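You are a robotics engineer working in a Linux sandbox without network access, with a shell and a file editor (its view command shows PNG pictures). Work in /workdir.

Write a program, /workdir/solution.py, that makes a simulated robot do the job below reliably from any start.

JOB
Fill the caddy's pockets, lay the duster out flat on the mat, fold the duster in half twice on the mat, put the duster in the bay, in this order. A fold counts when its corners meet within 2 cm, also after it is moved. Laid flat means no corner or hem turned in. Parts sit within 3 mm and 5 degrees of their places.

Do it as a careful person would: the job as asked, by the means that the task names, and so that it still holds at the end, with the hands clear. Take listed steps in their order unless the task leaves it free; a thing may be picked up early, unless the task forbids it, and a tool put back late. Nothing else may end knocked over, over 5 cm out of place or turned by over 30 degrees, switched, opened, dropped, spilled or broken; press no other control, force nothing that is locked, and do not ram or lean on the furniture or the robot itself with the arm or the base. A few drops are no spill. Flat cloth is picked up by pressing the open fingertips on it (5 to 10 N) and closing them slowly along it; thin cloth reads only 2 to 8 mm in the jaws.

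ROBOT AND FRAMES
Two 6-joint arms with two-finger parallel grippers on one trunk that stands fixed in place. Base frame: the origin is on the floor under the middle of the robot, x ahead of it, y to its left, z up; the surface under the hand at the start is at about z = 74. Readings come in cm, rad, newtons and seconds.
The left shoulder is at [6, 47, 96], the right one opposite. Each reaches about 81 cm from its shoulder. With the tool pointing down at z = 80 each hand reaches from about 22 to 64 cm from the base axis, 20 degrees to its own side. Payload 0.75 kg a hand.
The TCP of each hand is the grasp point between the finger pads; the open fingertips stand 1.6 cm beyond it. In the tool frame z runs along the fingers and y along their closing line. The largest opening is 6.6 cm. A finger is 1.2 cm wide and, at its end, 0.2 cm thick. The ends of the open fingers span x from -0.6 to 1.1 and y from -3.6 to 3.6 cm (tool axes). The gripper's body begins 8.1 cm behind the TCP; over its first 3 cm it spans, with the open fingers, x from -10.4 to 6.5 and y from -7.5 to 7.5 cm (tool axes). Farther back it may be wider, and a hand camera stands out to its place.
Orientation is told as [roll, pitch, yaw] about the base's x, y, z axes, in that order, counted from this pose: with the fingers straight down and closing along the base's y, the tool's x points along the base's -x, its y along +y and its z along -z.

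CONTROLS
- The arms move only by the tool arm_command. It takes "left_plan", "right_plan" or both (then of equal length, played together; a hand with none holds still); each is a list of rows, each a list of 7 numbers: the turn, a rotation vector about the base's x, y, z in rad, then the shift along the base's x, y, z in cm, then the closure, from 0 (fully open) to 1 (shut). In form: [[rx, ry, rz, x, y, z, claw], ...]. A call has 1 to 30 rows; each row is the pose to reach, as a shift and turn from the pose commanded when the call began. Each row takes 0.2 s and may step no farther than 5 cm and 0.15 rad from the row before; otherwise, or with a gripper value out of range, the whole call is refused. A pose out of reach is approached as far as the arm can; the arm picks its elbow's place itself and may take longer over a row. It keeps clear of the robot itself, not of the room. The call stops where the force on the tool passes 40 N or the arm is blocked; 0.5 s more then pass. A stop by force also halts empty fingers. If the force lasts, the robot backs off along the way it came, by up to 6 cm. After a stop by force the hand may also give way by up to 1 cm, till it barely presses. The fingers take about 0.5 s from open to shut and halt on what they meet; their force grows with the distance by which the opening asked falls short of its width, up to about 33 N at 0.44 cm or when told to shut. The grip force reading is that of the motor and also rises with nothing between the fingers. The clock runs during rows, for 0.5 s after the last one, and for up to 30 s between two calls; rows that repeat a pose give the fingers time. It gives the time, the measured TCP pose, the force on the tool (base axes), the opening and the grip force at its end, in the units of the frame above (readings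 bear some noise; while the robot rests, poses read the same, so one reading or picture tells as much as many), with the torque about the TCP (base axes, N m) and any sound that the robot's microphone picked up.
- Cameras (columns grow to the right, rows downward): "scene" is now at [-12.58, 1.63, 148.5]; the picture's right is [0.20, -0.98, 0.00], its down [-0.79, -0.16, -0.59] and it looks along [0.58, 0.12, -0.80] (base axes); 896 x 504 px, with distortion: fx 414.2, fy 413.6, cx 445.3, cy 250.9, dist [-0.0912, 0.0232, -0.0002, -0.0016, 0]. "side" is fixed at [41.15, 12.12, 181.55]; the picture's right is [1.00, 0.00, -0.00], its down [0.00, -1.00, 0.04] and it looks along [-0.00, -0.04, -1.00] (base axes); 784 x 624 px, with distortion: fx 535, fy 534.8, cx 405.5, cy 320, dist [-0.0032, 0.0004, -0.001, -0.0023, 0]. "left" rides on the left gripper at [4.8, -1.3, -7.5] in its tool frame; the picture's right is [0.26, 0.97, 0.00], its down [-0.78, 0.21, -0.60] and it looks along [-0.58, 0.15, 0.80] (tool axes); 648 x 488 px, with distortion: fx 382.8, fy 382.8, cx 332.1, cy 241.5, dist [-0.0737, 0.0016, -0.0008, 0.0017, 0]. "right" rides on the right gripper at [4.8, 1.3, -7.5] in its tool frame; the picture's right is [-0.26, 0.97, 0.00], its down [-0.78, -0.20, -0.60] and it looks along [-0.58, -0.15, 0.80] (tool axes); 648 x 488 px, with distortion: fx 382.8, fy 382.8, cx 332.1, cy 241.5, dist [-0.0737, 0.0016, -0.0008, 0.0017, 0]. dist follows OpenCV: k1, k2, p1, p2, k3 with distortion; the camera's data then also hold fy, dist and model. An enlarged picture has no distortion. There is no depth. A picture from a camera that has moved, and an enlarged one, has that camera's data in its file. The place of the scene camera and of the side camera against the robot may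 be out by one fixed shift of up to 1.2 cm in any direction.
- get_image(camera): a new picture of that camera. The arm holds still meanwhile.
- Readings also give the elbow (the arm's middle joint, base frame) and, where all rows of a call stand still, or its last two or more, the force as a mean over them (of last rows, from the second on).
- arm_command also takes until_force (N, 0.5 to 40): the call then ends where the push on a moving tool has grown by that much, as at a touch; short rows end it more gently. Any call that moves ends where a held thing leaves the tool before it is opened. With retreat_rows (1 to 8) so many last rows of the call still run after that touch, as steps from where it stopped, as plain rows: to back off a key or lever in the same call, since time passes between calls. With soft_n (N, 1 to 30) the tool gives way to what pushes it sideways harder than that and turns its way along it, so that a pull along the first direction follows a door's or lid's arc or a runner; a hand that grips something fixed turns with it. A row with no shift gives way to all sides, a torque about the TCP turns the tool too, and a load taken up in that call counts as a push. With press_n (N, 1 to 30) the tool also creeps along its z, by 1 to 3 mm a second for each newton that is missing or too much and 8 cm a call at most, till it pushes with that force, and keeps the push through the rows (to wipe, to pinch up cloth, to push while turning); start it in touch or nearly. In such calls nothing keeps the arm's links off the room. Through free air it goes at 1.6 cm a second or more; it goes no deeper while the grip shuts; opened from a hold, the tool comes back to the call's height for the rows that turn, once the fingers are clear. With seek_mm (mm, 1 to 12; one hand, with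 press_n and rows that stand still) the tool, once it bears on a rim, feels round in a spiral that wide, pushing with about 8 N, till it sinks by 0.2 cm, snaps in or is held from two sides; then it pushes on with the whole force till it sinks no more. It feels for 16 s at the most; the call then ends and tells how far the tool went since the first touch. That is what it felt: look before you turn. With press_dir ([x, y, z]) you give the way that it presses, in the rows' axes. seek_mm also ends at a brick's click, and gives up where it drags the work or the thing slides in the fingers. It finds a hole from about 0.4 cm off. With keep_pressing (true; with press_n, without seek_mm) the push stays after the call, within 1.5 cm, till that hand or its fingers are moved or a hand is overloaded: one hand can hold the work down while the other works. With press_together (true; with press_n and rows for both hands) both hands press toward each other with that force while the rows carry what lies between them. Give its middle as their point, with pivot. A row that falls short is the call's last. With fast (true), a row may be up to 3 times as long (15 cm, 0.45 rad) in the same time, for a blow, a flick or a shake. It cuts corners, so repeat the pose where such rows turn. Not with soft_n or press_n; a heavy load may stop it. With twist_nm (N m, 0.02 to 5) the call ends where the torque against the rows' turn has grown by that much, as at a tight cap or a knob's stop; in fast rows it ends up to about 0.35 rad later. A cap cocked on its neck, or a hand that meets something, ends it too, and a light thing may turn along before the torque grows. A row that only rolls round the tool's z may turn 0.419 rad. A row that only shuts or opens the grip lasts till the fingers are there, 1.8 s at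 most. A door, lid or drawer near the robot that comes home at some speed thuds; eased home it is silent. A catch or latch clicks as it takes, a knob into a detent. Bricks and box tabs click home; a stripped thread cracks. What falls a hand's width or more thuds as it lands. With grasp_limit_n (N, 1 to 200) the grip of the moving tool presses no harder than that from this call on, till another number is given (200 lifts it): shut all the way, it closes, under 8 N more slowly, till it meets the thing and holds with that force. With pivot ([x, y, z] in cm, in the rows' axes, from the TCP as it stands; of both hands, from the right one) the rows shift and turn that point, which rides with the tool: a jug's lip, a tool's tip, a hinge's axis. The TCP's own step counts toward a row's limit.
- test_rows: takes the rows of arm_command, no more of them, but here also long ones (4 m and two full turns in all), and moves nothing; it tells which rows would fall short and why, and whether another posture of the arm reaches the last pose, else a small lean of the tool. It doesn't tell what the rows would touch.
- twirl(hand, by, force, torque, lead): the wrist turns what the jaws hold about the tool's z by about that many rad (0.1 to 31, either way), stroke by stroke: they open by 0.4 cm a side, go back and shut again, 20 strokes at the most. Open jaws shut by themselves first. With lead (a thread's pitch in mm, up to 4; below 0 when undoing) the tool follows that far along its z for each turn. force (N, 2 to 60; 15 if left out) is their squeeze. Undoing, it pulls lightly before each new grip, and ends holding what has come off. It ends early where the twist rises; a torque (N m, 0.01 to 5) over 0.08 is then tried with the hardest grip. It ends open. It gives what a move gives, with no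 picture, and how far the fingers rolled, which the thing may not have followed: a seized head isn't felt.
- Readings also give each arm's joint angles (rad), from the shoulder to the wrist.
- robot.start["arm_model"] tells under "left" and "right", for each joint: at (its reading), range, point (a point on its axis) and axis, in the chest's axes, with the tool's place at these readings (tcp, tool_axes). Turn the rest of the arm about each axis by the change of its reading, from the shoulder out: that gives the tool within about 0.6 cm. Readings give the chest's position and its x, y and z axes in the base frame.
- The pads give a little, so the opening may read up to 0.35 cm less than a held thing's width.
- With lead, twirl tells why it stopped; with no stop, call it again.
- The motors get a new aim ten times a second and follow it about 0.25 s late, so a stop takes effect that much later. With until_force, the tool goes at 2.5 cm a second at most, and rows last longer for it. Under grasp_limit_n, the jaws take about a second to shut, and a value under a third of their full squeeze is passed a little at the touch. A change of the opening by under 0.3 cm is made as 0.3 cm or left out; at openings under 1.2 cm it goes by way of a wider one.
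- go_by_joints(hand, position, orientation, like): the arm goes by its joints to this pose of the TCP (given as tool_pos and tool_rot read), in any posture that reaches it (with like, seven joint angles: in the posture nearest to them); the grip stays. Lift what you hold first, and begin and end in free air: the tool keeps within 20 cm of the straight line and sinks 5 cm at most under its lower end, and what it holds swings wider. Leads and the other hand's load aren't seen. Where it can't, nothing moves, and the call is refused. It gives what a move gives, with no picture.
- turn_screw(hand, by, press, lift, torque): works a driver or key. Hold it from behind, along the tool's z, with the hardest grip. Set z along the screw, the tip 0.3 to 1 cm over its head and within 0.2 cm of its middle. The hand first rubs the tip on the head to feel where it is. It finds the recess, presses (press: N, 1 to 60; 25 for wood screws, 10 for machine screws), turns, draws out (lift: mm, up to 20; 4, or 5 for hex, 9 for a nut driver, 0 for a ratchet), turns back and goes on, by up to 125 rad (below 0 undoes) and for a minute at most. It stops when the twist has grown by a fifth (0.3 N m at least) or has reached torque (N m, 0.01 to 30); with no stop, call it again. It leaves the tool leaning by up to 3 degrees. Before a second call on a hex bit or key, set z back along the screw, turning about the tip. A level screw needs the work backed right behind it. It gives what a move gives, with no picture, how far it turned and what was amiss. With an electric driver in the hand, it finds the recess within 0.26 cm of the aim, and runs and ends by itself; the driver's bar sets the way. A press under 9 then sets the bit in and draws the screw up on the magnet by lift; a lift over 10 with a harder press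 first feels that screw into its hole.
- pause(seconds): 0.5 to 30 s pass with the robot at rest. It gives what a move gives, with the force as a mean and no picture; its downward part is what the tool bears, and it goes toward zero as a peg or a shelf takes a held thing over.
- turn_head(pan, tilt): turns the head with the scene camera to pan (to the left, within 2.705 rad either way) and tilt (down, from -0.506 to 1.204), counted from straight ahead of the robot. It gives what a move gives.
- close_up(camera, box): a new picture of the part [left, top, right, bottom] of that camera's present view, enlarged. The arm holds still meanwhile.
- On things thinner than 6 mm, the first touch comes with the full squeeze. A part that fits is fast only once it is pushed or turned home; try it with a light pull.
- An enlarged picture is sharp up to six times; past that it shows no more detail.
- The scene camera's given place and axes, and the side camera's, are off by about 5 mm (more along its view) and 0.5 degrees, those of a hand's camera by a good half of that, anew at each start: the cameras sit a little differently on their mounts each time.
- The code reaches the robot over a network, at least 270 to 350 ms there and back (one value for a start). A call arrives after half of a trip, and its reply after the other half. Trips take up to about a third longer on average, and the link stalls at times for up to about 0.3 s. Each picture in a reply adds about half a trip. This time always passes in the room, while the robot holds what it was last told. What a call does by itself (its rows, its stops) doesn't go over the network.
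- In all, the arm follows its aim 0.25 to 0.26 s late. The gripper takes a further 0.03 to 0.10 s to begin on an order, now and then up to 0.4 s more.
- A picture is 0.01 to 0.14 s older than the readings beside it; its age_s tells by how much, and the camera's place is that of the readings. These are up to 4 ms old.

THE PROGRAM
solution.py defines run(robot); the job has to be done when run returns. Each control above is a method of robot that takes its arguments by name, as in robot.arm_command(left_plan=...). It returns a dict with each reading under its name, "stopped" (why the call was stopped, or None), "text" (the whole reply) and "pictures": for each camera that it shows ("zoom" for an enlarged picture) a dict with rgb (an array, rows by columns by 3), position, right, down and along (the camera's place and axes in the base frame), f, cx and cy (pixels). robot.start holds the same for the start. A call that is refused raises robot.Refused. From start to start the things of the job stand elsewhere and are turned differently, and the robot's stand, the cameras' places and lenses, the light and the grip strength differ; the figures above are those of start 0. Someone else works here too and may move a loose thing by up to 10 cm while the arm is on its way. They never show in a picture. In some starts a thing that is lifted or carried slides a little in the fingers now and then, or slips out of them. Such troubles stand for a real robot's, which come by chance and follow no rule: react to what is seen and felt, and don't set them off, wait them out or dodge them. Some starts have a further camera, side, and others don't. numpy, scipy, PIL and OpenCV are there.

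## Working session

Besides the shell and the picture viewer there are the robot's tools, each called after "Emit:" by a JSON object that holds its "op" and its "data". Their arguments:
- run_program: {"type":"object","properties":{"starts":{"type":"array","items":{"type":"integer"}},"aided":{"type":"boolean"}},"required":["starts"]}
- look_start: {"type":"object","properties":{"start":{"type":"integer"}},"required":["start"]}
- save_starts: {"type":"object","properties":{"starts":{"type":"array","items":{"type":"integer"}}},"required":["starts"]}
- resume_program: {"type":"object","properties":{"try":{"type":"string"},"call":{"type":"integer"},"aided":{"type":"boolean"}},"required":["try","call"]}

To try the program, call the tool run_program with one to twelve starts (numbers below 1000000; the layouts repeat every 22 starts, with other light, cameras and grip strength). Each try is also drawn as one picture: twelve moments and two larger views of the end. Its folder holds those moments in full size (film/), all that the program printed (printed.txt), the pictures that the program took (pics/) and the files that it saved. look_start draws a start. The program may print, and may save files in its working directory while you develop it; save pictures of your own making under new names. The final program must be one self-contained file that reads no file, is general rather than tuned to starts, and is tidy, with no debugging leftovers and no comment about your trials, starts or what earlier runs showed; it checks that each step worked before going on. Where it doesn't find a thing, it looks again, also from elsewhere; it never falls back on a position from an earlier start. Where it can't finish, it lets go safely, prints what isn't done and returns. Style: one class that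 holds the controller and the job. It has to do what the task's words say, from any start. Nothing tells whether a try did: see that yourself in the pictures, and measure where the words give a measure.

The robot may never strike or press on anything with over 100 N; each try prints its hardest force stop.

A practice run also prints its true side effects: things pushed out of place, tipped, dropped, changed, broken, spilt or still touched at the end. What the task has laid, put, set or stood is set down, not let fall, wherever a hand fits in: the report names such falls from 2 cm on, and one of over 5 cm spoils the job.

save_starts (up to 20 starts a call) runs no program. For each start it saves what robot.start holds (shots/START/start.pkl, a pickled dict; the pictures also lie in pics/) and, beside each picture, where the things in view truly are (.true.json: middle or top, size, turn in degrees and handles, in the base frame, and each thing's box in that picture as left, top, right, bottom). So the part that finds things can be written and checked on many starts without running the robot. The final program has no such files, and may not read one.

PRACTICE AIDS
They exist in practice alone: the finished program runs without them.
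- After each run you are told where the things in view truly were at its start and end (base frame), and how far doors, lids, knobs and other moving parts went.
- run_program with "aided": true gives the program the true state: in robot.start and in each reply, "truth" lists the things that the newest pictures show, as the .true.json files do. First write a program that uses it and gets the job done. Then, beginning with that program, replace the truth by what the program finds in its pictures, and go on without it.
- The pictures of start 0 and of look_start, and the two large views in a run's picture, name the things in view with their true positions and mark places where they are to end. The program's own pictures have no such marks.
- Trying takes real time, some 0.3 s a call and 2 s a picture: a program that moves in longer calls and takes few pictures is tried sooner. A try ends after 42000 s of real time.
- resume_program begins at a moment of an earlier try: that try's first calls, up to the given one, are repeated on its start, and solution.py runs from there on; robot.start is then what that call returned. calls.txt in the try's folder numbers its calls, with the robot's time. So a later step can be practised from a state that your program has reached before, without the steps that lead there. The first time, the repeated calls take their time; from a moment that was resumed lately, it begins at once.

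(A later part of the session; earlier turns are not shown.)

```bash
cd /workdir; cat dev/u3.py; cat dev/g1.py
```

```text
from pa import *
import traceback
seen_strip=job.is_strip; job.is_strip=lambda sh: sh.ok
V1={'O':((19,15.5,0),(14,11.5,0),(8,9.5,0),(1.5,4.5,0),(0,3.2,0),(0,1.,0)),
    'A':((25,15.5,0),(22,12.5,0),(14,11,0),(8.5,9,0),(1.5,4.5,0),(0,3.2,0),(0,1.,0)),
    'B':((25,15.5,.5),(22,12.5,.7),(14,11,.85),(8.5,9,.85),(3,5.5,.85),(1.5,3.5,.7),(1,1.,.3))}
HI=((24,16,.6),(21,12,.8),(12,9,1.1),(3.2,5.5,1.25),(1.5,3.2,1.1),(.6,1.3,.85))
V2={'F0':(((22,16,0),(19,12.5,.18),(7,8.5,.42),(1.5,3.4,.6),(0,1.2,.6)),0.),'F1':(HI,0.),'F+':(HI,.3),'F-':(HI,-.3)}
class U(P3):
    limit=3400; plan={}; far=None; pending=None; on_mat=0
    def time_spent(s): return 0. if time.time()-s.t0<s.limit else 1.
    def rng(s): return np.random.default_rng(s.n+start_no())
    def corners(s): return s.to_table(s.truth['duster']['own_corners'])
    def spread_of(s): C=s.corners(); return norm(C[:,None]-C[None]).max()
    def look(s,tag,c,r=13): s.tag='probe '+tag; s.scene(np.vstack([box(c,r,0.),box(c,r-3,5.)])); s.tag=None
    def err1(s,tag):
        C=s.corners(); E=[C[b]-C[a] for a,b in zip(s.far,s.near)]; s.log[-1]['err']=(tag,s.far,s.near); s.dump(); f=lambda v:'[%5.1f %5.1f %4.1f]'%tuple(v)
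        s.note('ER1 %-8s'%tag,*map(f,E),'top %.1f'%(s.truth['duster']['top_z']-74),*['%s t%.2f'%(f(C[k]-s.tip(h)),s.pose(h)[1][0,2]) for h,k in zip(SIDE,s.far) if s.tip(h)[2]<92]); return max(norm(e[:2]) for e in E)
    def rel(s,tag,pic=None):
        if pic is not None: s.look(tag,pic)
        C=s.corners(); o=C[s.order[0]]; s.log[-1]['err']=(tag,s.far,s.near); s.log[-1]['order']=s.order; s.dump()
        f=lambda v:'[%5.1f %5.1f %4.1f]'%tuple(v)
        s.note('ER4 %-8s'%tag,'max %.1f'%s.spread_of(),'top %.1f'%(s.truth['duster']['top_z']-74),*[f(C[k]-o) for k in s.order[1:]],'| z %.1f'%(o[2]-74),*['tip '+f(o-s.tip(h))+' r%.2f o%.2f'%(np.arcsin(s.pose(h)[1][1,2]),s.opening(h)) for h in (R_,) if s.tip(h)[2]<92])
        return s.spread_of()
    def call(s,c,**k):
        r=super().call(c,**k)
        if c=='go_by_joints' or 'out of reach' in r['text']: s.note('   REACH',c,[l for l in r['text'].split('\n') if 'reach' in l])
        return r
    def pinch(s,poses,*a,**k):
        ok=super().pinch(poses,*a,**k)
        if not ok: s.note('MISSED')
        return ok
    def open_further(s,d,passes): k=super().open_further(d,passes); s.note('PASS',k); return k
    def draw_onto_mat(s,sh): ok=super().draw_onto_mat(sh); s.note('PASS','draw' if ok else 'nodraw'); return ok
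    def label(s):
        C=s.corners(); o=np.argsort(-C[:,0]); s.far=sorted(o[:2],key=lambda k:-C[k,1]); s.near=sorted(o[2:],key=lambda k:-C[k,1]); s.order=[s.far[1],s.near[1],s.near[0],s.far[0]]
    def tilted(s,hold,end,pts):
        P={h:[] for h in SIDE}
        for (b,z,t),h in product(pts,SIDE):
            opts=[s.apart(hold,[(end+[b,0],z)],u)[h][0] for u in np.arange(t,-.01,-.05)]
            P[h].append(next((p for p in opts if reaches(s.arms[h],*tip_pose(at_height(p[0],p[1]),p[2])) and s.is_clear(*tip_pose(at_height(p[0],p[1]),p[2]),0.)),opts[0]))
        return P
    def lay1(s,hold,end,v,first):
        pts=V1[v]
        if first: s.hang_between(hold,end+[pts[0][0],0],15.5,speed=10)
        else: s.carry(s.apart(hold,[(end+[3,0],7.),(end+[11,0],16.)]),speed=12)
        s.carry(s.tilted(hold,end,pts[:1]),speed=10,rest=3)
        s.lay_down(s.tilted(hold,end,pts[1:]),10); s.look(v,end+[7,0],17); return s.err1(v+('1' if first else '2'))
    def fold_lengthwise(s,poses):
        s.note('FOLD1'); s.label()
        if not s.pinch(poses): s.put_back(*SIDE); return
        hold,end=Bag(facing=True),np.array([max(s.mat.centre[0]-14,34.),s.work_centre()[1]]); res={}
        for v in s.rng().permutation(list(V1)):
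            res[v]=s.lay1(hold,end,v,not res)
        best=min(res,key=res.get)
        if res[v]>res[best]+.3 and all(map(s.holds_cloth,SIDE)): s.lay1(hold,end,best,False)
        s.let_go(SIDE,np.array([-3.5,0])); s.laid=[end+[0,side*hold.width/2] for side in(1,-1)]; s.pending='fold1'
    def low_views(s,p):
        c=p.corners[0]
        for azs in((90,),(60,75),(165,150)):
            for az in azs:
                a=np.radians(az); spot=c if az<120 else p.corners[:2].mean(0)+[-3,0]; pose=tip_pose(at_height(spot+15*toward(a),2.8),tool_axes(a+np.pi,.7))
                if reaches(s.arms[L],*pose) and s.is_clear(*pose,FULL_GAP):
                    s.travel({L:[(pose[0]+10*UP,pose[1],FULL_GAP),pose]},speed=20,rest=3); s.tag='low %d'%az
                    w=hand_view(s.arms[L],Bag(view=s.frame[L],reading=s.reading(L))) if 0 else s.glance(L)
                    px=project(w,np.vstack([box(spot,4.5,0.),box(spot,4.5,3.)])); size=np.array(w.rgb.shape[1::-1]); lo=np.clip(px.min(0),0,size-40); hi=np.clip(px.max(0),lo+39,size)
                    s.grab(L,[int(v) for v in np.r_[lo,hi]]); s.log[-1]['order']=s.order; s.dump(); s.shift(L,10*UP); break
        s.tag=None; s.park(L)
    def see_shape(s):
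        sh=super().see_shape(); tag,s.pending=s.pending,None
        if tag=='fold1':
            e=s.err1(tag); s.note('  strip %.1f'%e,sh and (seen_strip(sh),s.is_on_mat(sh)))
            if sh: sh.ok=e<3.2 and has_shape(sh,CLOTH/2,CLOTH,2.6)
        elif tag=='drawn1': s.err1(tag)
        elif tag: s.rel(tag)
        elif sh: sh.ok=False
        if tag=='fold2':
            s.on_mat=s.spread_of(); s.note('  packet est %.1f'%corner_gap(sh),sh and s.is_on_mat(sh,1.5))
            if sh and s.on_mat<5: s.low_views(sh)
        return sh
    def draw_along(s,*a,**k):
        ok=super().draw_along(*a,**k); s.pending=getattr(s,'after_draw',None); return ok
    def lay_flat(s): s.after_draw=s.pending=None; return super().lay_flat()
    def fold_strip(s,sh): s.after_draw='drawn1'; return super().fold_strip(sh)
    def stow(s,p): s.after_draw='drawn2'; return super().stow(p)
    def is_neat(s,p): return p is not None and s.spread_of()<4.0
    def grip_across(s,sh):
        s.note('FOLD2',sh.centre,'%.0f'%np.degrees(sh.yaw)); ok=super().grip_across(sh); s.note('  GRIP',ok,s.opening(R_)); s.pending='drawn1'
        if ok: s.look('held',sh.centre,17); s.err1('held')
        return ok
    def back_out(s,h,gap=1.6,run=4.5):
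        place,axes=s.goal(h); s.travel({h:[(None,None,gap),(),(place-run*axes[:,2],),(place-run*axes[:,2]+5*UP,)]},speed=8); s.park(h)
    def lay2(s,end,v,first):
        pts,lean=V2[v]; P=[(end+[0,b],z,about_z(0.)@turn([r,0,0])@about_y(np.pi-lean),(0,1)) for b,z,r in pts]
        lead=[(s.tip(R_)[:2],11.,s.goal(R_)[1])] if first else [(end+[0,3],7.,tool_axes(0.,0.,.5),(0,1)),(end+[0,11],16.,tool_axes(0.,0.,.4),(0,1))]
        s.carry({R_:lead+P[:1]},speed=10,rest=3)
        if first: s.tag='probe hang'; s.scene(np.vstack([box(s.tip(R_),11,2.),box(s.tip(R_),11,17.)])); s.tag=None; s.rel('hang')
        s.lay_down({R_:P[1:]},10); return s.rel(v+('1' if first else '2'),end+[0,7])
    def fold_across(s):
        end=np.maximum(s.mat.centre-[9.5,12],[38,-18]); res={}; g=s.rng()
        for v in list(g.permutation(['F0','F1']))+[g.choice(['F+','F-'])]: res[v]=s.lay2(end,v,not res)
        best=min(res,key=res.get)
        if res[v]>res[best]+.3 and s.holds_cloth(R_): s.lay2(end,best,False)
        out=g.random()<.5; s.note('  release','back' if out else 'sweep')
        s.back_out(R_) if out else s.let_go([R_],np.array([0,-3.5]))
        s.laid=[end+[side*CLOTH/4,0] for side in(1,-1)]; s.pending='fold2'
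    def scoop(s,p):
        ok=super().scoop(p); s.note('SCOOP',ok); s.rel('scoop',p.centre); s.pending='noscoop'; return ok
    def lay_in_bay(s,packet):
        yaw,start=heading(s.caddy[1][:,0]),s.tip(R_)[:2]; end,back=s.bay_centre()+about_z(yaw)[:2,:2]@[.6,-5.7],across(toward(yaw)); g=s.rng()
        rolls=list(g.permutation([.1,.6])); path=((20,7.),(8,7.),(2.5,4.6),(0,1.7))
        for k,r in enumerate(rolls):
            ax=tool_axes(yaw,0.,r); mid=[end[0],max(start[1]-14,end[1]+25)]
            if k==0:
                s.carry({R_:[(start+[.2*(end[0]-start[0]),-3],4.,tool_axes(packet.yaw,0.,r/2),back),(mid,6.,ax,back)]},speed=10); s.rel('led%.1f'%r,np.array(mid)+[0,6])
            else:
                s.carry({R_:[(end+4*back,8.,ax,back),(end+11*back,18.,ax,back),(end+36*back,17.,ax,back)]},speed=14,rest=2); s.lay_down({R_:[(end+31*back,11.,ax,back),(end+25*back,7.,ax,back)]},10)
            s.lay_down({R_:[(end+b*back,z,ax,back) for b,z in path]},9); s.rel('B%.1f/%d'%(r,k+1),s.bay_centre())
        s.let_go([R_],-2.*back); s.after_draw=None
    def see_in_bay(s):
        s.tag='bay'; d=super().see_in_bay(); s.tag=None; s.rel('bay'); s.pending=None
        if d: s.note('  bay est %.1f'%corner_gap(d),d.sides,d.blunt,d.centre-s.bay_centre(),'%.0f'%np.degrees(d.yaw),'over %.1f'%(np.abs((d.outline-s.bay_centre())@s.caddy[1][:2,:2])-BAY_HALF).max())
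        return d
    def cycle(s):
        for bad in range(3):
            try:
                for p in iter(s.fold_twice,None):
                    ok=s.stow(p) is not None; s.rel('end',s.bay_centre()); s.note('RESULT',ok,'mat %.1f bay %.1f'%(s.on_mat,s.spread_of()))
                break
            except Exception:
                traceback.print_exc(file=s.out); s.out.flush(); s.travel({h:[(None,None,4.)] for h in SIDE}); s.park(*SIDE)
        s.note('END')
job.CORNER_GAP=3.
def main(j):
    setup(j); ok=j.fill_caddy(); j.note('PARTS',ok)
    if ok: j.cycle()
from u2 import *
class G(U):
    def rel(s,tag,pic=None):
        if pic is not None: s.tag='probe '+tag; s.scene(np.vstack([box(pic,13,0.),box(pic,10,5.)])); s.tag=None
        C=s.corners(); o=C[s.order[0]]; s.log[-1]['err']=(tag,s.far,s.near); s.log[-1]['order']=s.order; s.dump()
        f=lambda v:'[%5.1f %5.1f %4.1f]'%tuple(v)
        s.note('ERR %-8s'%tag,'max %.1f'%s.spread_of(),'top %.1f'%(s.truth['duster']['top_z']-74),*[f(C[k]-o) for k in s.order[1:]],'| z %.1f'%(o[2]-74),*['tip '+f(o-s.tip(h))+' r%.2f'%np.arcsin(abs(s.pose(h)[1][2,1])) for h in SIDE if s.tip(h)[2]<92])
    def here(s): return s.corners().mean(0)[:2]+[-6,-6]
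    def drop(s,h,sweep,up=1.3,over=1.8,gap=2.):
        place=s.goal(h)[0]; s.travel({h:[(None,None,gap),(place+up*UP,),(place+np.r_[sweep,over],None,3.),(place+np.r_[1.2*sweep,7],)]},speed=8)
    def back_out(s,h,gap=1.6,run=4.5):
        place,axes=s.goal(h); s.travel({h:[(None,None,gap),(),(place-run*axes[:,2],),(place-run*axes[:,2]+5*UP,)]},speed=8)
    def fold2(s,h,path,release):
        start,out=s.tip(h)[:2],np.array([0,SIDE[h]]); end=np.array([max(s.mat.centre[0]-8.5,39.),s.mat.centre[1]+9*SIDE[h]])
        s.carry({h:[(start,11.,s.goal(h)[1]),(end-22*out,16.,tool_axes(0.),-out)]},speed=10,rest=3); s.rel('hang',end-22*out)
        s.lead(h,end,0.,path[:-1]); s.rel('towed',end-7*out); s.lead(h,end,0.,path[-1:]); s.rel('down',end-7*out)
        release(h); s.park(h); p=s.see_shape(); s.rel('fold2'); return p
    def scoop2(s,p,bite=2.8,out=1.3,roll=.05,force=3,along=0.):
        gap=bite+out; inward=across(toward(p.yaw)); spot=p.corners[2:].mean(0)+(bite-gap/2)*inward+along*toward(p.yaw)
        pose=s.stance(R_,at_height(spot,.4),p.yaw,gap=gap,roll=roll); s.come_down({R_:pose},gap,5.)
        s.gather({R_:level(gap/2*inward)},.5,1,**pressing(force)); s.take_up([R_]); s.note('  scooped',s.opening(R_)); s.rel('scoop',p.centre)
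    def to_bay(s,p,path,release,rolls=(.3,.6)):
        yaw,start=heading(s.caddy[1][:,0]),s.tip(R_)[:2]; end,back=s.bay_centre()+about_z(yaw)[:2,:2]@[.6,-5.7],across(toward(yaw))
        s.carry({R_:[(start+[.2*(end[0]-start[0]),-3],4.,tool_axes(p.yaw,0.,rolls[0]),back),([end[0],max(start[1]-14,end[1]+25)],6.,tool_axes(yaw,0.,rolls[1]),back)]},speed=10)
        s.rel('led',s.here()); s.lead(R_,end,yaw,path,9); s.rel('in bay',s.bay_centre()); release(R_); s.park(R_); s.rel('bay',s.bay_centre())
F0=((19,12.5,.18),(7,8.5,.42),(1.5,3.4,.6),(0,1.2,.6))
F1=((20,12.5,.5),(12,9.5,1.),(3.2,5.5,1.25),(.6,1.3,.85))
def B(r): return [(b,h,r) for b,h in((20,7.),(8,7.),(2.5,4.6),(0,1.7))]
def strip_state(j,f='/workdir/runs/052_start10/s304.pkl'):
    j.restore(f); j.n=0; j.log=[]; j.failures=Counter(); j.began=time.monotonic(); j.posture={h:j.state[h+'_joint angles'] for h in SIDE}; j.pending=None
    j.order=[j.near[1],j.far[1],j.far[0],j.near[0]]; sh=j.see_shape(); j.order=[j.far[1],j.near[1],j.near[0],j.far[0]]; j.rel('strip'); return sh
def main(j):
    sh=strip_state(j); j.note('grip',j.grip_across(R_,sh),j.opening(R_)); j.rel('held',sh.centre); j.save('held.pkl')
    p=j.fold2(R_,F1,lambda h:j.drop(h,np.array([0,-3.5]))); j.save('packet.pkl')
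    j.locate_caddy(); j.scoop2(p); j.to_bay(p,B(.6),lambda h:j.drop(h,np.array([0,-2.])))
```

```bash
cd /workdir; sed -n 270,330p src/f_duster.py; cat src/b_cloth.py
```

```text
    def hand_span(self):
        return float(norm(self.tip(LEFT) - self.tip(RIGHT)))

    def hang_between(self, hold, centre, height, **options):
        """Lift what both hands hold, and swing it square to the robot."""
        left, right = self.tip(LEFT)[:2], self.tip(RIGHT)[:2]
        start, twist = (left + right) / 2, wrap(heading(left - right) - np.pi / 2)
        hold.width = self.hand_span() + 0.8
        self.carry(self.apart(hold, [(start + part ** 2 * (centre - start), part * height, np.pi / 2 + twist * (1 - part ** 2))
                                     for part in np.linspace(0.25, 1, 4)]), **options)

    def pull_taut(self, hold, centre, height):
        """Draw the hands apart till the cloth holds them back."""
        while hold.width < 42 and hold.width - self.hand_span() < 1.7 and all(map(self.holds_cloth, SIDE)):
            hold.width += 2.0
            self.carry(self.apart(hold, [(centre, height)]), rest=1)
        hold.width = self.hand_span() + 0.8

    def spread(self, duster, hold, way, on_mat):
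        """Hang the duster between both hands and lay it down, moving this way along x."""
        if not self.pinch(hold.poses, 4.5 if hold.facing else 4.3, duster.centre):
            self.put_back(*SIDE)
            return
        way = np.array([way, 0])
        self.hang_between(hold, self.work_centre(False) - 8 * way, 30.0)
        self.pull_taut(hold, self.work_centre(False) - 8 * way, 30.0)
        end = self.work_centre(on_mat) + (CLOTH / 2 - (6.0 if hold.facing else 1.8)) * way
        end[1] = max(end[1], self.mat.centre[1] - 25 + hold.width / 2)
        self.laid = [end + [0, side * hold.width / 2] for side in (1, -1)]
        self.carry(self.apart(hold, [(end - 31 * way, 28.0)]), rest=3)
        self.lay_down(self.apart(hold, [(end - 17 * way, 15.0), (end - 4.5 * way, 4.2)]))
        hold.width -= 0.0 if hold.facing else min(2.4, hold.width - 17.5)
        self.lay_down(self.apart(hold, [(end, 1.0)]))
        if hold.facing:
            self.smooth_out({hand: 2.6 * way for hand in SIDE})
        else:
            self.smooth_out({hand: 0.8 * way + [0, 2 * SIDE[hand]] for hand in SIDE}, 1.5)

    def trail(self, duster, hand, pose):
        """Hang the duster from one pinch, so that it untwists, and trail it across the bench."""
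        if not self.pinch({hand: pose}, inward=duster.centre):
            self.park(hand)
            return
        start, end = self.work_centre(False) + {LEFT: [[1, -16], [-6, 22]], RIGHT: [[11, 14], [-10, -12]]}[hand]
        axes = tool_axes(heading(start - self.arms[hand].shoulder[:2]))
        self.carry({hand: [(self.tip(hand), 15.0, pose[1]), ((self.tip(hand)[:2] + start) / 2, 36.0, axes),
                           (start, 36.0, axes)]}, speed=16)
        self.lay_down({hand: [(start + part * (end - start), height, axes)
                              for part, height in ((0.5, 19.0), (0.9, 4.5), (1.0, 1.5))]})
        self.smooth_out({hand: 1.5 * unit(end - start)})
        self.laid = [end, end]

    def bend_back(self, shape, corner):
        """Grip a corner that stands up by its faces and bend it the other way, so that it stays flat."""
        inward, options = bisector(shape, corner), []
        spot = shape.corners[corner] + 1.9 * inward
        for hand, side in product(SIDE, (1, -1)):
            yaw, shoulder = heading(side * across(inward)), self.arms[hand].shoulder[:2]
            pose, twist = self.stance(hand, at_height(spot, 0.45), yaw, gap=5.0), abs(wrap(yaw - heading(spot - shoulder)))
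            if pose and twist < 2.2:


# ---------------------------------------------------------------- the duster

CLOTH = 29.3
TIME_LIMIT = 36000.0
CORNER_GAP = 2.0
WIDE_GAP = 6.5
FOUR_PLIES = 0.28
OUTLINE_STEP = 0.25
WAYS_TO_REACH = sorted(product(0.075 * np.arange(-3, 11), np.arange(0, 1.1, 0.06), (0, 0.1, 0.25)),
                       key=lambda way: np.dot(np.abs(way), [0.45, 1, 3]))
CORNER_WEIGHTS = [4.0, 0.8, -0.9, -3.0, -2.0, 1.9, -3.2]


def pressing(force):
    """The options of a move that bears down on the cloth with this force."""
    return {"press_n": force, "press_dir": [0, 0, -1]}


def yellowness(view):
    red, green, blue = np.moveaxis(colours(view).smooth, -1, 0)
    return (np.minimum(red, green) - blue - 1.5 * np.maximum(0.68 * red - green, 0)) / (red + green + blue + 25)


def find_duster(view, region, height=0.2):
    """The largest yellow patch within these corners, as an even, counter-clockwise outline at this height."""
    score = yellowness(view)
    inside = np.zeros(score.shape, np.uint8)
    rim = np.linspace(region, np.roll(region, -1, 0), 12, axis=1).reshape(-1, 2)
    cv2.fillPoly(inside, [project(view, at_height(rim, 1.0)).astype(np.int32)], 1)
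    labels, count = ndimage.label((score > 0.095) & (inside > 0))
    if not count:
        return None
    patch = labels == np.bincount(labels[labels > 0]).argmax()
    mask = ndimage.binary_dilation(patch, iterations=4) & (score > 0.45 * np.median(score[patch]))
    pixels = max(cv2.findContours(mask.astype(np.uint8), cv2.RETR_EXTERNAL, cv2.CHAIN_APPROX_NONE)[0], key=len)[:, 0]
    spots = ndimage.gaussian_filter1d(on_level(view, pixels, height)[:, :2], 1.5, axis=0, mode="wrap")
    area = cv2.contourArea(spots.astype(np.float32), True)
    if abs(area) < 60:
        return None
    spots = np.vstack([spots, spots[:1]])[::int(np.sign(area))]
    run = np.r_[0, np.cumsum(norm(np.diff(spots, axis=0)))]
    outline = np.stack([np.interp(np.arange(0, run[-1], OUTLINE_STEP), run, row) for row in spots.T], -1)
    moments = cv2.moments(outline.astype(np.float32))
    return Bag(outline=outline, area=abs(area), view=view, whole=bool(in_picture(view, pixels).all()),
               shape=fit_shape(outline), centre=np.array([moments["m10"], moments["m01"]]) / moments["m00"])


def depth_in(outline, points):
    """How far plane points lie inside an outline; below zero outside."""
    flat = np.reshape(points, (-1, 2))
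    distances = cdist(flat, outline)
    nearest = distances.argmin(1)
    inward = across(np.roll(outline, -2, 0) - np.roll(outline, 2, 0))[nearest]
    return (distances.min(1) * np.sign(np.sum((flat - outline[nearest]) * inward, -1))).reshape(np.shape(points)[:-1])


def bends(outline, reach):
    """How far the outline turns left at each point, between chords of this length."""
    steps = int(round(reach / OUTLINE_STEP))
    before, after = outline - np.roll(outline, steps, 0), np.roll(outline, -steps, 0) - outline
    return np.arctan2(np.sum(across(before) * after, -1), np.sum(before * after, -1))


def bulge(outline, first, last):
    """How far the outline strays from its chord between two of its points."""
    run = np.roll(outline, -first, 0)[:(last - first) % len(outline) + 1]
    return float(np.abs((run - run[0]) @ across(unit(run[-1] - run[0]))).max())


def cloth_near(duster, spot, radius, step):
    """Pixels of the cloth round a spot, clear of its outline."""
    offsets = np.mgrid[-radius:radius:step, -radius:radius:step].reshape(2, -1).T
    points = spot + offsets[norm(offsets) < radius]
    depth = depth_in(duster.outline, points)
    return project(duster.view, at_height(points[depth >= min(0.35, depth.max())], 0.2))


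def lightness(view):
    smooth = colours(view).smooth
    return cv2.GaussianBlur(np.log(smooth[..., 0] + smooth[..., 1] + 10), (0, 0), 0.6)


def outline_tips(duster, laid):
    """The points of the outline, each with the odds that it is one of the duster's own corners.

    A corner is crisp and evenly lit, and lies far from where the duster was last held. The end of
    a fold is blunt, has a grey sheen, or has an inner edge running into it.
    """
    outline, light = duster.outline, lightness(duster.view)
    slope, yellow = np.hypot(*np.gradient(light)), yellowness(duster.view)
    whole = cloth_near(duster, duster.centre, 20, 0.7)
    plain_slope, plain_yellow = (np.median(sample(image, whole, 0)) for image in (slope, yellow))
    trailing = np.zeros(len(outline)) if laid is None else cdist(outline, np.linspace(*laid, 30)).min(1)
    fine, middle = bends(outline, 0.5), bends(outline, 2.0)
    sharp = bends(outline, 0.75) + middle
    tips = []
    for index in np.nonzero((sharp == ndimage.maximum_filter1d(sharp, 19, mode="wrap")) & (middle > 0.5))[0]:
        close, wide = (cloth_near(duster, outline[index], radius, 0.2) for radius in (2.0, 4.0))
        rough = np.ptp(np.percentile(sample(light, wide, 0), [3, 97]))
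        signs = [min(fine[index], 1.3), min(middle[index], 1.6),
                 np.log(np.percentile(sample(slope, close, 0), 97) / plain_slope + 0.01),
                 1 - np.percentile(sample(yellow, close, 0), 5) / plain_yellow, rough,
                 trailing[index] / max(trailing.max(), 1), 1]
        tips.append(Bag(index=int(index), spot=outline[index], rough=rough, signs=signs,
                        odds=float(1 / (1 + np.exp(-np.dot(CORNER_WEIGHTS, signs))))))
    return tips


def pair_merit(duster, a, b):
    """What a pass from two tips is worth: most when they are the ends of one hem."""
    length = norm(a.spot - b.spot)
    strays = min(bulge(duster.outline, a.index, b.index), bulge(duster.outline, b.index, a.index))
    hem = np.exp(-(strays / 2.0) ** 2) * min(length / 27, 1) ** 2 * (length < CLOTH + 2)
    both, neither = a.odds * b.odds, (1 - a.odds) * (1 - b.odds)
    return (both * (0.85 + 0.15 * hem if length < CLOTH + 2 else 0.55)
            + (1 - both - neither) * (0.3 + 0.4 * hem) + neither * 0.15)


def fit_rectangle(outline):
    """The rectangle that follows most of an outline."""
    centre, size, angle = cv2.minAreaRect(outline.astype(np.float32))
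    yaw = wrap(np.radians(angle), np.pi / 2)
    size = size if abs(wrap(np.radians(angle), np.pi)) <= np.pi / 4 else size[::-1]
    a = least_squares(lambda a: (np.abs((outline - a[:2]) @ about_z(a[4])[:2, :2]) - a[2:4]).max(1),
                      np.r_[centre, np.array(size) / 2, yaw], loss="soft_l1", f_scale=0.15).x
    return Bag(centre=a[:2], size=2 * a[2:4], yaw=a[4])


def fit_side(outline, start, end):
    """The line, as a point and a direction, that the outline follows midway between these two points."""
    along = (outline - start) @ unit(end - start) / norm(end - start)
    aside = (outline - start) @ across(unit(end - start))
    near = (np.abs(along - 0.5) < 0.34) & (np.abs(aside) < 4)
    if near.sum() >= 8:
        line = least_squares(lambda a: a[0] + a[1] * along[near] - aside[near], [0, 0], loss="soft_l1", f_scale=0.15).x
        start, end = np.array([start, end]) + np.cumsum(line)[:, None] * across(unit(end - start))
    return start, unit(end - start)


def fit_shape(outline):
    """The four straight sides of an outline. Corners run far left, near left, near right, far right."""
    shape = fit_rectangle(outline)
    shape.outline = outline
    box = square(shape.centre, shape.size / 2, shape.yaw)
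    lines = [fit_side(outline, *ends) for ends in zip(box, np.roll(box, -1, 0))]
    shape.corners = np.array([a + u * np.linalg.lstsq(np.stack([u, -v], 1), b - a, rcond=None)[0][0]
                              for (a, u), (b, v) in zip(lines[-1:] + lines[:-1], lines)])
    sides = np.roll(shape.corners, -1, 0) - shape.corners
    shape.sides, shape.blunt = norm(sides), cdist(shape.corners, outline).min(1)
    shape.skew = float(np.abs(np.sum(unit(sides) * unit(np.roll(sides, 1, 0)), 1)).max())
    shape.stray = float(np.abs(np.min([(outline - a) @ across(u) for a, u in lines], 0)).max())
    return shape


def has_shape(shape, depth, width, within):
    """Whether a shape is a whole rectangle of about this size along x and along y."""
    errors = np.r_[shape.sides - [depth, width, depth, width], shape.blunt, shape.stray, 7 * shape.skew]
    return bool(np.abs(errors).max() < within)


def is_flat(shape):
    return has_shape(shape, CLOTH, CLOTH, 1.15)


def is_strip(shape):
    """Whether a shape is that of the duster with its halves square on one another, the crease toward the robot."""
    depths, lengths = shape.sides[::2], shape.sides[1::2]
    return bool(np.abs(depths - 14.15).max() < 1.15 and np.ptp(depths) < 0.95 and np.abs(lengths - 29.6).max() < 0.8
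                and shape.blunt.max() < 1.2 and shape.stray < 1.3 and shape.skew < 0.09)


def corner_gap(packet):
    """About how far the packet's four corners lie apart, told by how far any of them sticks out."""
    if packet is None or not has_shape(packet, CLOTH / 2 + 0.5, CLOTH / 2 + 0.5, 3.2):
        return np.inf
    ends, shut = packet.corners[2:], packet.corners[2]
    points = (packet.outline - shut) @ np.array([across(unit(ends[1] - ends[0])), unit(ends.mean(0) - shut)]).T
    points = points[points.min(1) > 8]
    reach = points.max(0)
    return float(1.2 + 1.2 * np.maximum(reach - 14.5, 0).sum() + 0.5 * norm(points - reach).min())


def middle_line(shape):
    """For each hand, its end of the shape's middle line and the heading from there along it."""
    ends = {LEFT: shape.corners[:2].mean(0), RIGHT: shape.corners[2:].mean(0)}
    line = heading(ends[LEFT] - ends[RIGHT])
    return ends, {LEFT: line - np.pi, RIGHT: line}


def bisector(shape, corner):
    """The way from a corner into the shape."""
    return unit(unit(np.roll(shape.corners, -corner, 0)[[1, -1]] - shape.corners[corner]).sum(0))


def standing_corner(duster, shape):
    """Which corner of an otherwise open duster stands up, as its shaded face shows, or None."""
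    if np.abs(shape.sides - CLOTH).max() > 1.6 or np.sort(shape.blunt)[1] > 1.15:
        return None
    light = lightness(duster.view)
    plain = np.median(sample(light, cloth_near(duster, duster.centre, 20, 0.7), 0))
    for corner in np.argsort(-shape.blunt):
        near = cloth_near(duster, shape.corners[corner] + (shape.blunt[corner] + 0.8) * bisector(shape, corner), 2.6, 0.15)
        if 1.15 <= shape.blunt[corner] < 3.2 and np.percentile(sample(light, near, 0), 2) < plain - 0.08:
            return int(corner)
    return None
```

```bash
cd /workdir; cat src/a_geom.py; cat dev/pa.py; ls dev | tr '\n' ' '
```

```text
"""Fill the service caddy, then lay the duster flat, fold it twice and stow it in the bay.

Lengths are in cm and angles in rad. All places are told in a table frame: the base frame as the
scene camera sees it once that camera has been levelled on the cutting mat. Each arm is calibrated
into the same frame from its hand camera's pictures of the mat.
"""
import time
from collections import Counter
from functools import lru_cache, partial
from itertools import chain, permutations, product
from operator import attrgetter, itemgetter
from types import SimpleNamespace as Bag

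import cv2
import numpy as np
from scipy import ndimage
from scipy.optimize import least_squares
from scipy.spatial.distance import cdist
from scipy.spatial.transform import Rotation

LEFT, RIGHT = "left", "right"
SIDE = {LEFT: 1.0, RIGHT: -1.0}
UP = np.array([0.0, 0.0, 1.0])
TABLE = 74.0
DOWNWARD = np.diag([-1.0, 1.0, -1.0])
FULL_GAP = 6.59
TIP = np.array([0.3, 0.0, 1.65])
HAND_CAMERA = np.array([4.8, 0.0, -7.5])
ROW_TIME = 0.2
MAT_HALF, MAT_CELL = 18.5, 37.0 / 8.5


# ---------------------------------------------------------------- geometry

def turn(vector):
    return cv2.Rodrigues(np.asarray(vector, float))[0]


def turn_of(matrix):
    return Rotation.from_matrix(matrix).as_rotvec()


def about_y(angle):
    c, s = np.cos(angle), np.sin(angle)
    return np.array([[c, 0, s], [0, 1, 0], [-s, 0, c]])


def about_z(angle):
    c, s = np.cos(angle), np.sin(angle)
    return np.array([[c, -s, 0], [s, c, 0], [0, 0, 1]])


def wrap(angle, period=2 * np.pi):
    return (angle + period / 2) % period - period / 2


def norm(vectors):
    return np.linalg.norm(vectors, axis=-1)


def unit(vectors):
    vectors = np.asarray(vectors, float)
    return vectors / np.maximum(norm(vectors), 1e-9)[..., None]


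def heading(vector):
    return float(np.arctan2(vector[1], vector[0]))


def toward(angle):
    return np.array([np.cos(angle), np.sin(angle)])


def across(vectors):
    """The plane vectors turned a quarter to the left."""
    vectors = np.asarray(vectors, float)
    return np.stack([-vectors[..., 1], vectors[..., 0]], -1)


def at_height(points, height):
    """The plane points raised to this height over the table."""
    points = np.asarray(points, float)[..., :2]
    return np.concatenate([points, np.broadcast_to(TABLE + height, points.shape[:-1])[..., None]], -1)


def square(centre, half, yaw=0.0):
    """Corners of a rectangle, counter-clockwise from the one at +x, +y."""
    return np.asarray(centre)[:2] + (np.array([[1, 1], [-1, 1], [-1, -1], [1, -1]]) * half) @ about_z(yaw)[:2, :2].T


def level(vector):
    return np.r_[vector[:2], 0.0]


def tool_axes(yaw, lean=0.0, roll=0.0):
    """A tool that faces yaw and closes across it, with its fingers leaning forward and rolled to the left."""
    return about_z(yaw) @ turn([roll, 0, 0]) @ about_y(np.pi - lean)


# ---------------------------------------------------------------- kinematics

def arm_shape(model, chest, side):
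    """Link lengths of an arm, with room for the errors that the calibration finds."""
    point, tcp = np.array(model["point"]), np.array(model["tcp"])
    upper = point[3] - point[1]
    slope = np.arctan2(upper[:2] @ toward(-side * model["at"][0]), upper[2])
    return Bag(side=side, shoulder=point[1] + chest, upper=norm(upper), crank=slope - model["at"][1],
               fore=norm(point[5] - point[3]), hand=norm(tcp - point[5]),
               limits=np.delete(np.array(model["range"]), 2, 0), errors=np.zeros(15))


def forward(arm, q):
    swing, elbow = about_z(-arm.side * q[0]), q[1] + q[2]
    axes = swing @ about_y(elbow) @ about_z(-arm.side * q[3]) @ about_y(q[4]) @ about_z(-arm.side * q[5])
    wrist = (arm.upper * about_y(q[1] + arm.crank) + arm.fore * about_y(elbow))[:, 2]
    return arm.shoulder + swing @ wrist + arm.hand * axes[:, 2], axes


def inverse(arm, place, axes, spare=1e-3):
    """Joint angles with the elbow up and the wrist bent down; a stretched arm if out of reach."""
    wrist = place - arm.hand * axes[:, 2] - arm.shoulder
    span = min(norm(wrist), arm.upper + arm.fore - spare)
    slope = np.arctan2(norm(wrist[:2]), wrist[2])
    up = np.arccos(np.clip((arm.upper ** 2 + span ** 2 - arm.fore ** 2) / (2 * arm.upper * span), -1, 1))
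    down = np.arccos(np.clip((arm.fore ** 2 + span ** 2 - arm.upper ** 2) / (2 * arm.fore * span), -1, 1))
    rest = (about_z(heading(wrist)) @ about_y(slope + down)).T @ axes
    return np.array([-arm.side * heading(wrist), slope - up - arm.crank, up + down + arm.crank,
                     -arm.side * np.arctan2(rest[1, 2], rest[0, 2]), np.arccos(np.clip(rest[2, 2], -1, 1)),
                     -arm.side * np.arctan2(rest[2, 1], -rest[2, 0])])


def true_pose(arm, place, axes, errors=None):
    """Where the tool really is when the motors read this pose."""
    errors = arm.errors if errors is None else errors
    place, axes = forward(arm, inverse(arm, place, axes) + errors[:6])
    return place + errors[6:9], axes


def motor_pose(arm, place, axes):
    """What the motors must read for the tool to be really at this pose, or as near as the arm reaches."""
    q = inverse(arm, place - arm.errors[6:9], axes, 0.9) - arm.errors[:6]
    return forward(arm, np.clip(q, arm.limits[:, 0] + 0.09, arm.limits[:, 1] - 0.03))


def reaches(arm, place, axes, spare=1.2, twist=1.9):
    """Whether the arm takes this pose clear of its limits and of a straight wrist."""
    place = place - arm.errors[6:9]
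    if norm(place - arm.hand * axes[:, 2] - arm.shoulder) > arm.upper + arm.fore - spare:
        return False
    q = inverse(arm, place, axes) - arm.errors[:6]
    inside = np.all(q > arm.limits[:, 0] + 0.12) and np.all(q < arm.limits[:, 1] - [0.12, 0.06, 0.12, 0.12, 0.12, 0.12])
    return bool(inside and q[4] > 0.25 and abs(q[3]) < twist)


def rows_between(arms, starts, ends, stride, twist, least):
    """Even steps from one (place, axes, gap) of each hand to another, none longer than given.

    The tools go straight, and turn the way that their joints can follow.
    """
    angles = {hand: [inverse(arms[hand], *pose[:2]) for pose in (starts[hand], ends[hand])] for hand in starts}

    def between(hand, part):
        (place, _, gap), (q, end_q) = starts[hand], angles[hand]
        return (place + part * (ends[hand][0] - place), forward(arms[hand], q + part * (end_q - q))[1],
                gap + part * (ends[hand][2] - gap))

    count = least
    for hand in starts:
        axes = [between(hand, part)[1] for part in np.linspace(0, 1, 7)]
        swing = 6 * max(norm(turn_of(after @ before.T)) for before, after in zip(axes, axes[1:]))
        count = max(count, norm(ends[hand][0] - starts[hand][0]) / stride, swing / twist)
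    count = int(np.ceil(count - 1e-6))
    return [{hand: between(hand, part) for hand in starts} for part in np.arange(1, count + 1) / count]


def run_up(arm, place, axes):
    """Waypoints down to a pose that leave each joint running one fixed way, so that its friction repeats."""
    q = inverse(arm, place, axes)
    rise = inverse(arm, place + 1.5 * UP, axes) - q
    return [forward(arm, q + np.where(rise > -1e-3, 1, -1) * np.maximum(np.abs(rise), 0.022)), (), (place, axes)]


@lru_cache(None)
def hull_of(gap):
    """Points on the gripper's outside in the tool frame; the first eight are the finger ends."""
    points = []
    for z in (1.65, 0.8, *np.arange(0.0, -7.1, -1.0)):
        half, thick = min(0.6 + 0.27 * (1.7 - z), 2.4), min(0.25 + 0.52 * (1.7 - z), 4.0)
        points += [[0.3 + x, side * (gap / 2 + y), z] for x in np.linspace(-half, half, 2 if z > 0 else 4)
                   for side in (-1, 1) for y in np.linspace(0, thick, 2 if z > -2 else 3)]
    blocks = [((-2, -0.5, 1, 2.5), np.linspace(-7.5, 7.5, 11), (-8, -11)),
              ((3.7, 5.1, 6.5), np.linspace(-2.7, 2.7, 5), (-5.6, -7.1, -8.6)),
              (np.linspace(-12, -3.5, 7), np.linspace(-3, 3, 5), (-8, -11.5, -15)),
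              ((-4, 0, 4), (-4, 0, 4), (-15, -20, -23))]
    return np.array(points + [[x, y, z] for xs, ys, zs in blocks for x in xs for y in ys for z in zs], float)


def body(place, axes, gap):
    return place + hull_of(gap) @ axes.T


def tip_offset(axes):
    """From the TCP to the point midway between the fingertips' lowest edges."""
    return axes @ (TIP + [0.6 * np.clip(-axes[2, 0] / 0.2, -1, 1), 0, 0])


def tip_pose(spot, axes):
    return spot - tip_offset(axes), axes


# ---------------------------------------------------------------- cameras

def view_of(picture):
    u, _, vt = np.linalg.svd(np.stack([picture["right"], picture["down"], picture["along"]], 1))
    return Bag(rgb=picture["rgb"], axes=u @ vt, place=np.array(picture["position"], float),
               focal=np.array([picture["f"], picture.get("fy", picture["f"])], float),
               centre=np.array([picture["cx"], picture["cy"]], float),
               dist=np.array(picture.get("dist", np.zeros(5)), float), maps={})


def posed(view, place, axes):
    return Bag(**{**vars(view), "place": place, "axes": axes})


def nudged(view, change, pivot):
    """The view turned by change[:3] about the pivot, then shifted by change[3:]."""
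    rotation = turn(change[:3])
    return posed(view, pivot + rotation @ (view.place - pivot) + change[3:], rotation @ view.axes)


def project(view, points):
    local = (np.asarray(points, float) - view.place) @ view.axes
    x, y = np.moveaxis(local[..., :2] / np.maximum(local[..., 2:], 1e-3), -1, 0)
    k1, k2, p1, p2, k3 = view.dist
    r2 = np.minimum(x * x + y * y, 2.5)
    gain = 1 + r2 * (k1 + r2 * (k2 + r2 * k3))
    bent = [x * gain + 2 * p1 * x * y + p2 * (r2 + 2 * x * x), y * gain + p1 * (r2 + 2 * y * y) + 2 * p2 * x * y]
    return np.stack(bent, -1) * view.focal + view.centre


def rays(view, pixels):
    plain = (np.asarray(pixels, float) - view.centre) / view.focal
    if view.dist.any() and plain.size:
        plain = cv2.undistortPoints(plain.reshape(-1, 1, 2), np.eye(3), view.dist).reshape(plain.shape)
    return np.concatenate([plain, np.ones(plain.shape[:-1] + (1,))], -1) @ view.axes.T


def on_level(view, pixels, height=0.0):
    """Where the pixels' rays meet the level plane at this height over the table."""
    ray = rays(view, pixels)
    return view.place + ray * ((TABLE + height - view.place[2]) / np.minimum(ray[..., 2], -0.02))[..., None]


def in_picture(view, pixels, margin=3):
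    size = np.array(view.rgb.shape[1::-1])
    return np.all((pixels > margin) & (pixels < size - 1 - margin), -1)


def sample(image, pixels, outside=np.nan):
    flat = np.asarray(pixels, np.float32).reshape(-1, 2)
    grid = np.concatenate([flat, np.zeros((1000 - len(flat) % 1000, 2), np.float32)]).reshape(-1, 1000, 2)
    values = cv2.remap(image.astype(np.float32, copy=False), grid, None, cv2.INTER_LINEAR,
                       borderMode=cv2.BORDER_CONSTANT, borderValue=(outside,) * 4)
    return values.reshape((-1,) + image.shape[2:])[:len(flat)].reshape(np.shape(pixels)[:-1] + image.shape[2:])


def colours(view):
    """Smoothed, white-balanced colour, hue (degrees), saturation and value of a view, and its plainest masks."""
    if not view.maps:
        smooth = cv2.GaussianBlur(view.rgb.astype(np.float32), (0, 0), 0.8)
        sparse = smooth[::6, ::6].reshape(-1, 3)
        greys = sparse[(np.ptp(sparse, axis=1) < 0.2 * sparse.max(1)) & (sparse.max(1) > 70)]
        if len(greys) > 200:
            smooth /= np.median(greys / greys.mean(1, keepdims=True), 0)
        hue, sat, val = cv2.split(cv2.cvtColor(smooth, cv2.COLOR_RGB2HSV))
        view.maps.update(smooth=smooth, hue=hue, sat=sat, val=val,
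                         green=(hue > 115) & (hue < 180) & (sat > 0.3) & (val > 35),
                         pale=(sat < 0.2) & (val > 95))
    return Bag(**view.maps)


def peak_offsets(score, steps, least, weight=1.0):
    """For each row of scores, the place of its best peak between the steps, and whether it has one."""
    score = np.nan_to_num(score)
    peaks = (score == ndimage.maximum_filter1d(score, 3, 1)) & (score > least)
    rating = (score * weight * peaks)[:, 1:-1]
    best = rating.argmax(1) + 1
    before, top, after = (score[np.arange(len(best)), best + k] for k in (-1, 0, 1))
    shift = 0.5 * (before - after) / np.minimum(before - 2 * top + after, -1e-6)
    return steps[best] + np.clip(shift, -1, 1) * (steps[1] - steps[0]), rating.max(1) > 0


def profiles(view, image, points, tangents, steps):
    """Cuts through the image across model edges: their pixels, normals (to the left) and values."""
    pixels = project(view, points)
    along = unit(project(view, points + 0.05 * tangents) - pixels)
    normals = -across(along)
    cuts = pixels[:, None] + steps[None, :, None] * normals[:, None]
    return pixels, normals, np.mean([sample(image, cuts + k * along[:, None]) for k in (-1.5, 0, 1.5)], 0)


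def misfit(view, match):
    return np.sum((project(view, match.points) - match.pixels) * match.normals, -1)


# ---------------------------------------------------------------- the mat

def mat_lines(mat):
    """Points on the mat's grid lines and on its rim, their tangents, and which lie on the grid."""
    run = np.arange(-17.0, 17.1, 0.85)
    free = run[np.abs(wrap(run, MAT_CELL)) > 0.4]
    lines = [(k * MAT_CELL, free, side) for k in range(-4, 5) for side in (0, 1)]
    lines += [(MAT_HALF, run, side) for side in range(4)]
    points, tangents, grid = [], [], []
    for offset, stops, side in lines:
        out = toward(mat.yaw + side * np.pi / 2)
        points.append(at_height(mat.centre + offset * out - stops[:, None] * across(out), 0.0))
        tangents.append(np.tile(np.r_[-across(out), 0], (len(stops), 1)))
        grid.append(np.full(len(stops), offset < MAT_HALF))
    return np.vstack(points), np.vstack(tangents), np.concatenate(grid)


def match_mat(view, mat, reach):
    points, tangents, grid = mat_lines(mat)
    seen = in_picture(view, project(view, points)) & ((points - view.place) @ view.axes[:, 2] > 3)
    maps, steps = colours(view), np.arange(-reach - 3, reach + 3.1, 0.5)
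    pixels, normals, cut = profiles(view, np.dstack([maps.smooth[..., 0], maps.green]),
                                    points[seen], tangents[seen], steps)
    red, green = cut[..., 0], cut[..., 1]
    inner, middle, outer = red[:, :-12], red[:, 6:-6], red[:, 12:]
    line = (middle - (inner + outer) / 2) * (middle > np.maximum(inner, outer)) * (green[:, 12:] > 0.9)
    rim = (red[:, 8:-4] - red[:, 4:-8]) / 4 * (green[:, 12:] < 0.1)
    offsets, good = peak_offsets(np.where(grid[seen, None], line, rim) * (green[:, :-12] > 0.9), steps[6:-6], 3.5)
    return Bag(points=points[seen][good], normals=normals[good],
               pixels=(pixels + offsets[:, None] * normals)[good])


def mat_votes(view, stride):
    """Sparse pixels that show mat (+1) or bare table (-1)."""
    maps = colours(view)
    green = cv2.morphologyEx(maps.green.astype(np.uint8), cv2.MORPH_OPEN, np.ones((5, 5), np.uint8))
    votes = (green * 1.0 - maps.pale)[::stride, ::stride]
    rows, columns = np.nonzero(votes)
    return np.stack([columns, rows], -1) * float(stride), votes[rows, columns]


def mat_overlap(spots, votes, centre, yaw, softness):
    local = (spots[:, :2] - centre) @ about_z(yaw)[:2, :2]
    wrong = np.minimum((MAT_HALF - np.abs(local).max(1)) * votes, 0)
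    return np.sqrt(np.log1p((wrong / softness) ** 2))


def find_mat(view):
    """The mat's centre and yaw as this view shows them, or None."""
    pixels, votes = mat_votes(view, 3)
    spots = on_level(view, pixels)
    near = norm(spots[:, :2]) < 110
    if np.sum(votes[near] > 0) < 150:
        return None
    guess = np.r_[np.median(spots[near & (votes > 0), :2], 0), 0.0]
    near &= norm(spots[:, :2] - guess[:2]) < 36
    fits = []
    for guess[2] in (-0.5, 0.0, 0.5):
        fit = least_squares(lambda a: mat_overlap(spots[near], votes[near], a[:2], a[2], 2.0), guess)
        fits.append(least_squares(lambda a: mat_overlap(spots[near], votes[near], a[:2], a[2], 0.4), fit.x))
    best = min(fits, key=lambda fit: fit.cost).x
    return Bag(centre=best[:2], yaw=wrap(best[2], np.pi / 2))


def align_to_mat(view, mat, pivot, rough):
    """The view moved till it agrees with the mat, with the edge matches that bear it out, or None."""
    if rough:
        pixels, votes = mat_votes(view, 8)
        change = np.zeros(6)
        for softness in (1.0, 0.3):
            change = least_squares(lambda a: np.r_[
                mat_overlap(on_level(nudged(view, a, pivot), pixels), votes, mat.centre, mat.yaw, softness),
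                a[:3] / 0.03, a[3:] / 0.2], change, max_nfev=25).x
        view = nudged(view, change, pivot)
    for reach in (13, 6, 3):
        match = match_mat(view, mat, reach)
        if len(match.points) < 80:
            return None
        fit = least_squares(lambda a: np.r_[misfit(nudged(view, a, pivot), match), 3 * a[:3], 0.1 * a[3:]],
                            np.zeros(6), loss="cauchy", f_scale=reach / 6)
        view = nudged(view, fit.x, pivot)
    good = np.abs(misfit(view, match)) < 0.7
    if good.mean() < 0.7 or good.sum() < 80:
        return None
    return view, Bag(**{key: value[good] for key, value in vars(match).items()})


def hand_view(arm, shot, errors=None):
    """A hand camera's picture with the place that the camera really had."""
    errors = arm.errors if errors is None else errors
    place, axes = true_pose(arm, *shot.reading, errors)
    mount = shot.reading[1].T @ (shot.view.place - shot.reading[0]) + errors[9:12]
    return posed(shot.view, place + axes @ mount, axes @ turn(errors[12:]) @ shot.reading[1].T @ shot.view.axes)
from cl3 import *
TN=dict(zip([p.name for p in PARTS],['small screw pot','spare push switch','spare lock relay','fuse case','pocket torch','pocket line tester','lens cleaner bottle']))
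class P3(D3):
    def tr(s,p):
        t=s.truth.get(TN[p.name]); return t and f"true {s.to_table(t['centre'])[:2]} foot {t['foot_top_z'][0]-74:.1f} yaw {t['yaw']} tilt {t['tilt']}"
    def survey(s):
        s.tag='survey'; ok=super().survey(); s.log[-1]['found']=dict(s.found); s.log[-1]['caddy']=s.caddy; s.dump(); s.save(f's{s.n}.pkl')
        s.note('SURVEY',''.join('S' if s.is_seated(p) else '-' if p.name not in s.found else 'u' if s.found[p.name][1][2,2]>.9 else 'F' for p in PARTS),s.caddy and s.caddy[0][:2])
        for p in PARTS:
            t=s.truth.get(TN[p.name])
            if t and (p.name not in s.found or t['tilt']>3 or norm(placed(s.found[p.name],p.height/2*UP)-s.to_table(t['centre']))>.3): s.note('   !!',p.name,s.found.get(p.name,[0])[0],s.tr(p))
        return ok
    def move_part(s,pl):
        s.note('MOVE',pl.part.name,pl.hand,'seat' if pl.rim else 'aside',f'cost {pl.cost:.1f} lean {np.degrees(np.arcsin(-pl.grip[1][2,0])):.0f} w {pl.width}',s.found[pl.part.name][0][:2],pl.target[0][:2]); s.tag='pick '+pl.part.name; super().move_part(pl)
    def pick(s,pl):
        h=super().pick(pl); s.note('  picked',h,pl.held and pl.held[0]-undone(pl.grip)[0],s.opening(pl.hand),s.tr(pl.part)); s.tag='put '+pl.part.name; return h
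    def check_hold(s,pl,v):
        held=pl.held; h=super().check_hold(pl,v); s.log[-1].update(held=held,held2=pl.held,caddy=s.caddy,hand=pl.hand); s.dump(); return h
    def put(s,pl,*a):
        ok=super().put(pl,*a); s.note('  put',ok,s.opening(pl.hand)); return ok
    def recognise(s,v,h):
        old=set(s.found); super().recognise(v,h)
        if s.log[-1]['cam']!='scene': s.note('  handlook',set(s.found)-old)
__pycache__ all.py b_044.py build.py byv.py cal.pkl cl.py cl2.py cl3.py corner.py crep.py dbg.py ear.py ed.py f1tab.py f_044.py f_052.py f_078.py f_089.py f_old.py fake.py full.py g1.py job.py job_050.py job_052.py last.py lib.py mk.py multi.py nf.py pa.py pick.py pk.py ps.py pv.py pv2.py q1.py q10.py q11.py q2.py q3.py q4.py q5.py q6.py q7.py q8.py q9.py r1.py r10.py r2.py r3.py r4.py r5.py r6.py r7.py r8.py r9.py rep.py sel.py sf.py sheet.py show.sh smoke.py src_093 src_095 src_096 src_096a st2.py states.py t1.py t10.py t11.py t12.py t13.py t14.py t15.py t16.py t17.py t18.py t19.py t2.py t20.py t21.py t22.py t23.py t24.py t25.py t26.py t27.py t28.py t29.py t3.py t30.py t31.py t32.py t4.py t40.py t41.py t42.py t43.py t44.py t45.py t46.py t47.py t5.py t6.py t7.py t8.py t9.py tipdata.py u1.py u2.py u2_old.py u3.py v1.py v2.py vis0.py w1.py w2.py w3.py w4.py w5.py w6.py w7.py w8.py w9.py x1.py x2.py x3.py x4.py y1.py z1.py z2.py z3.py z4.py 
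```

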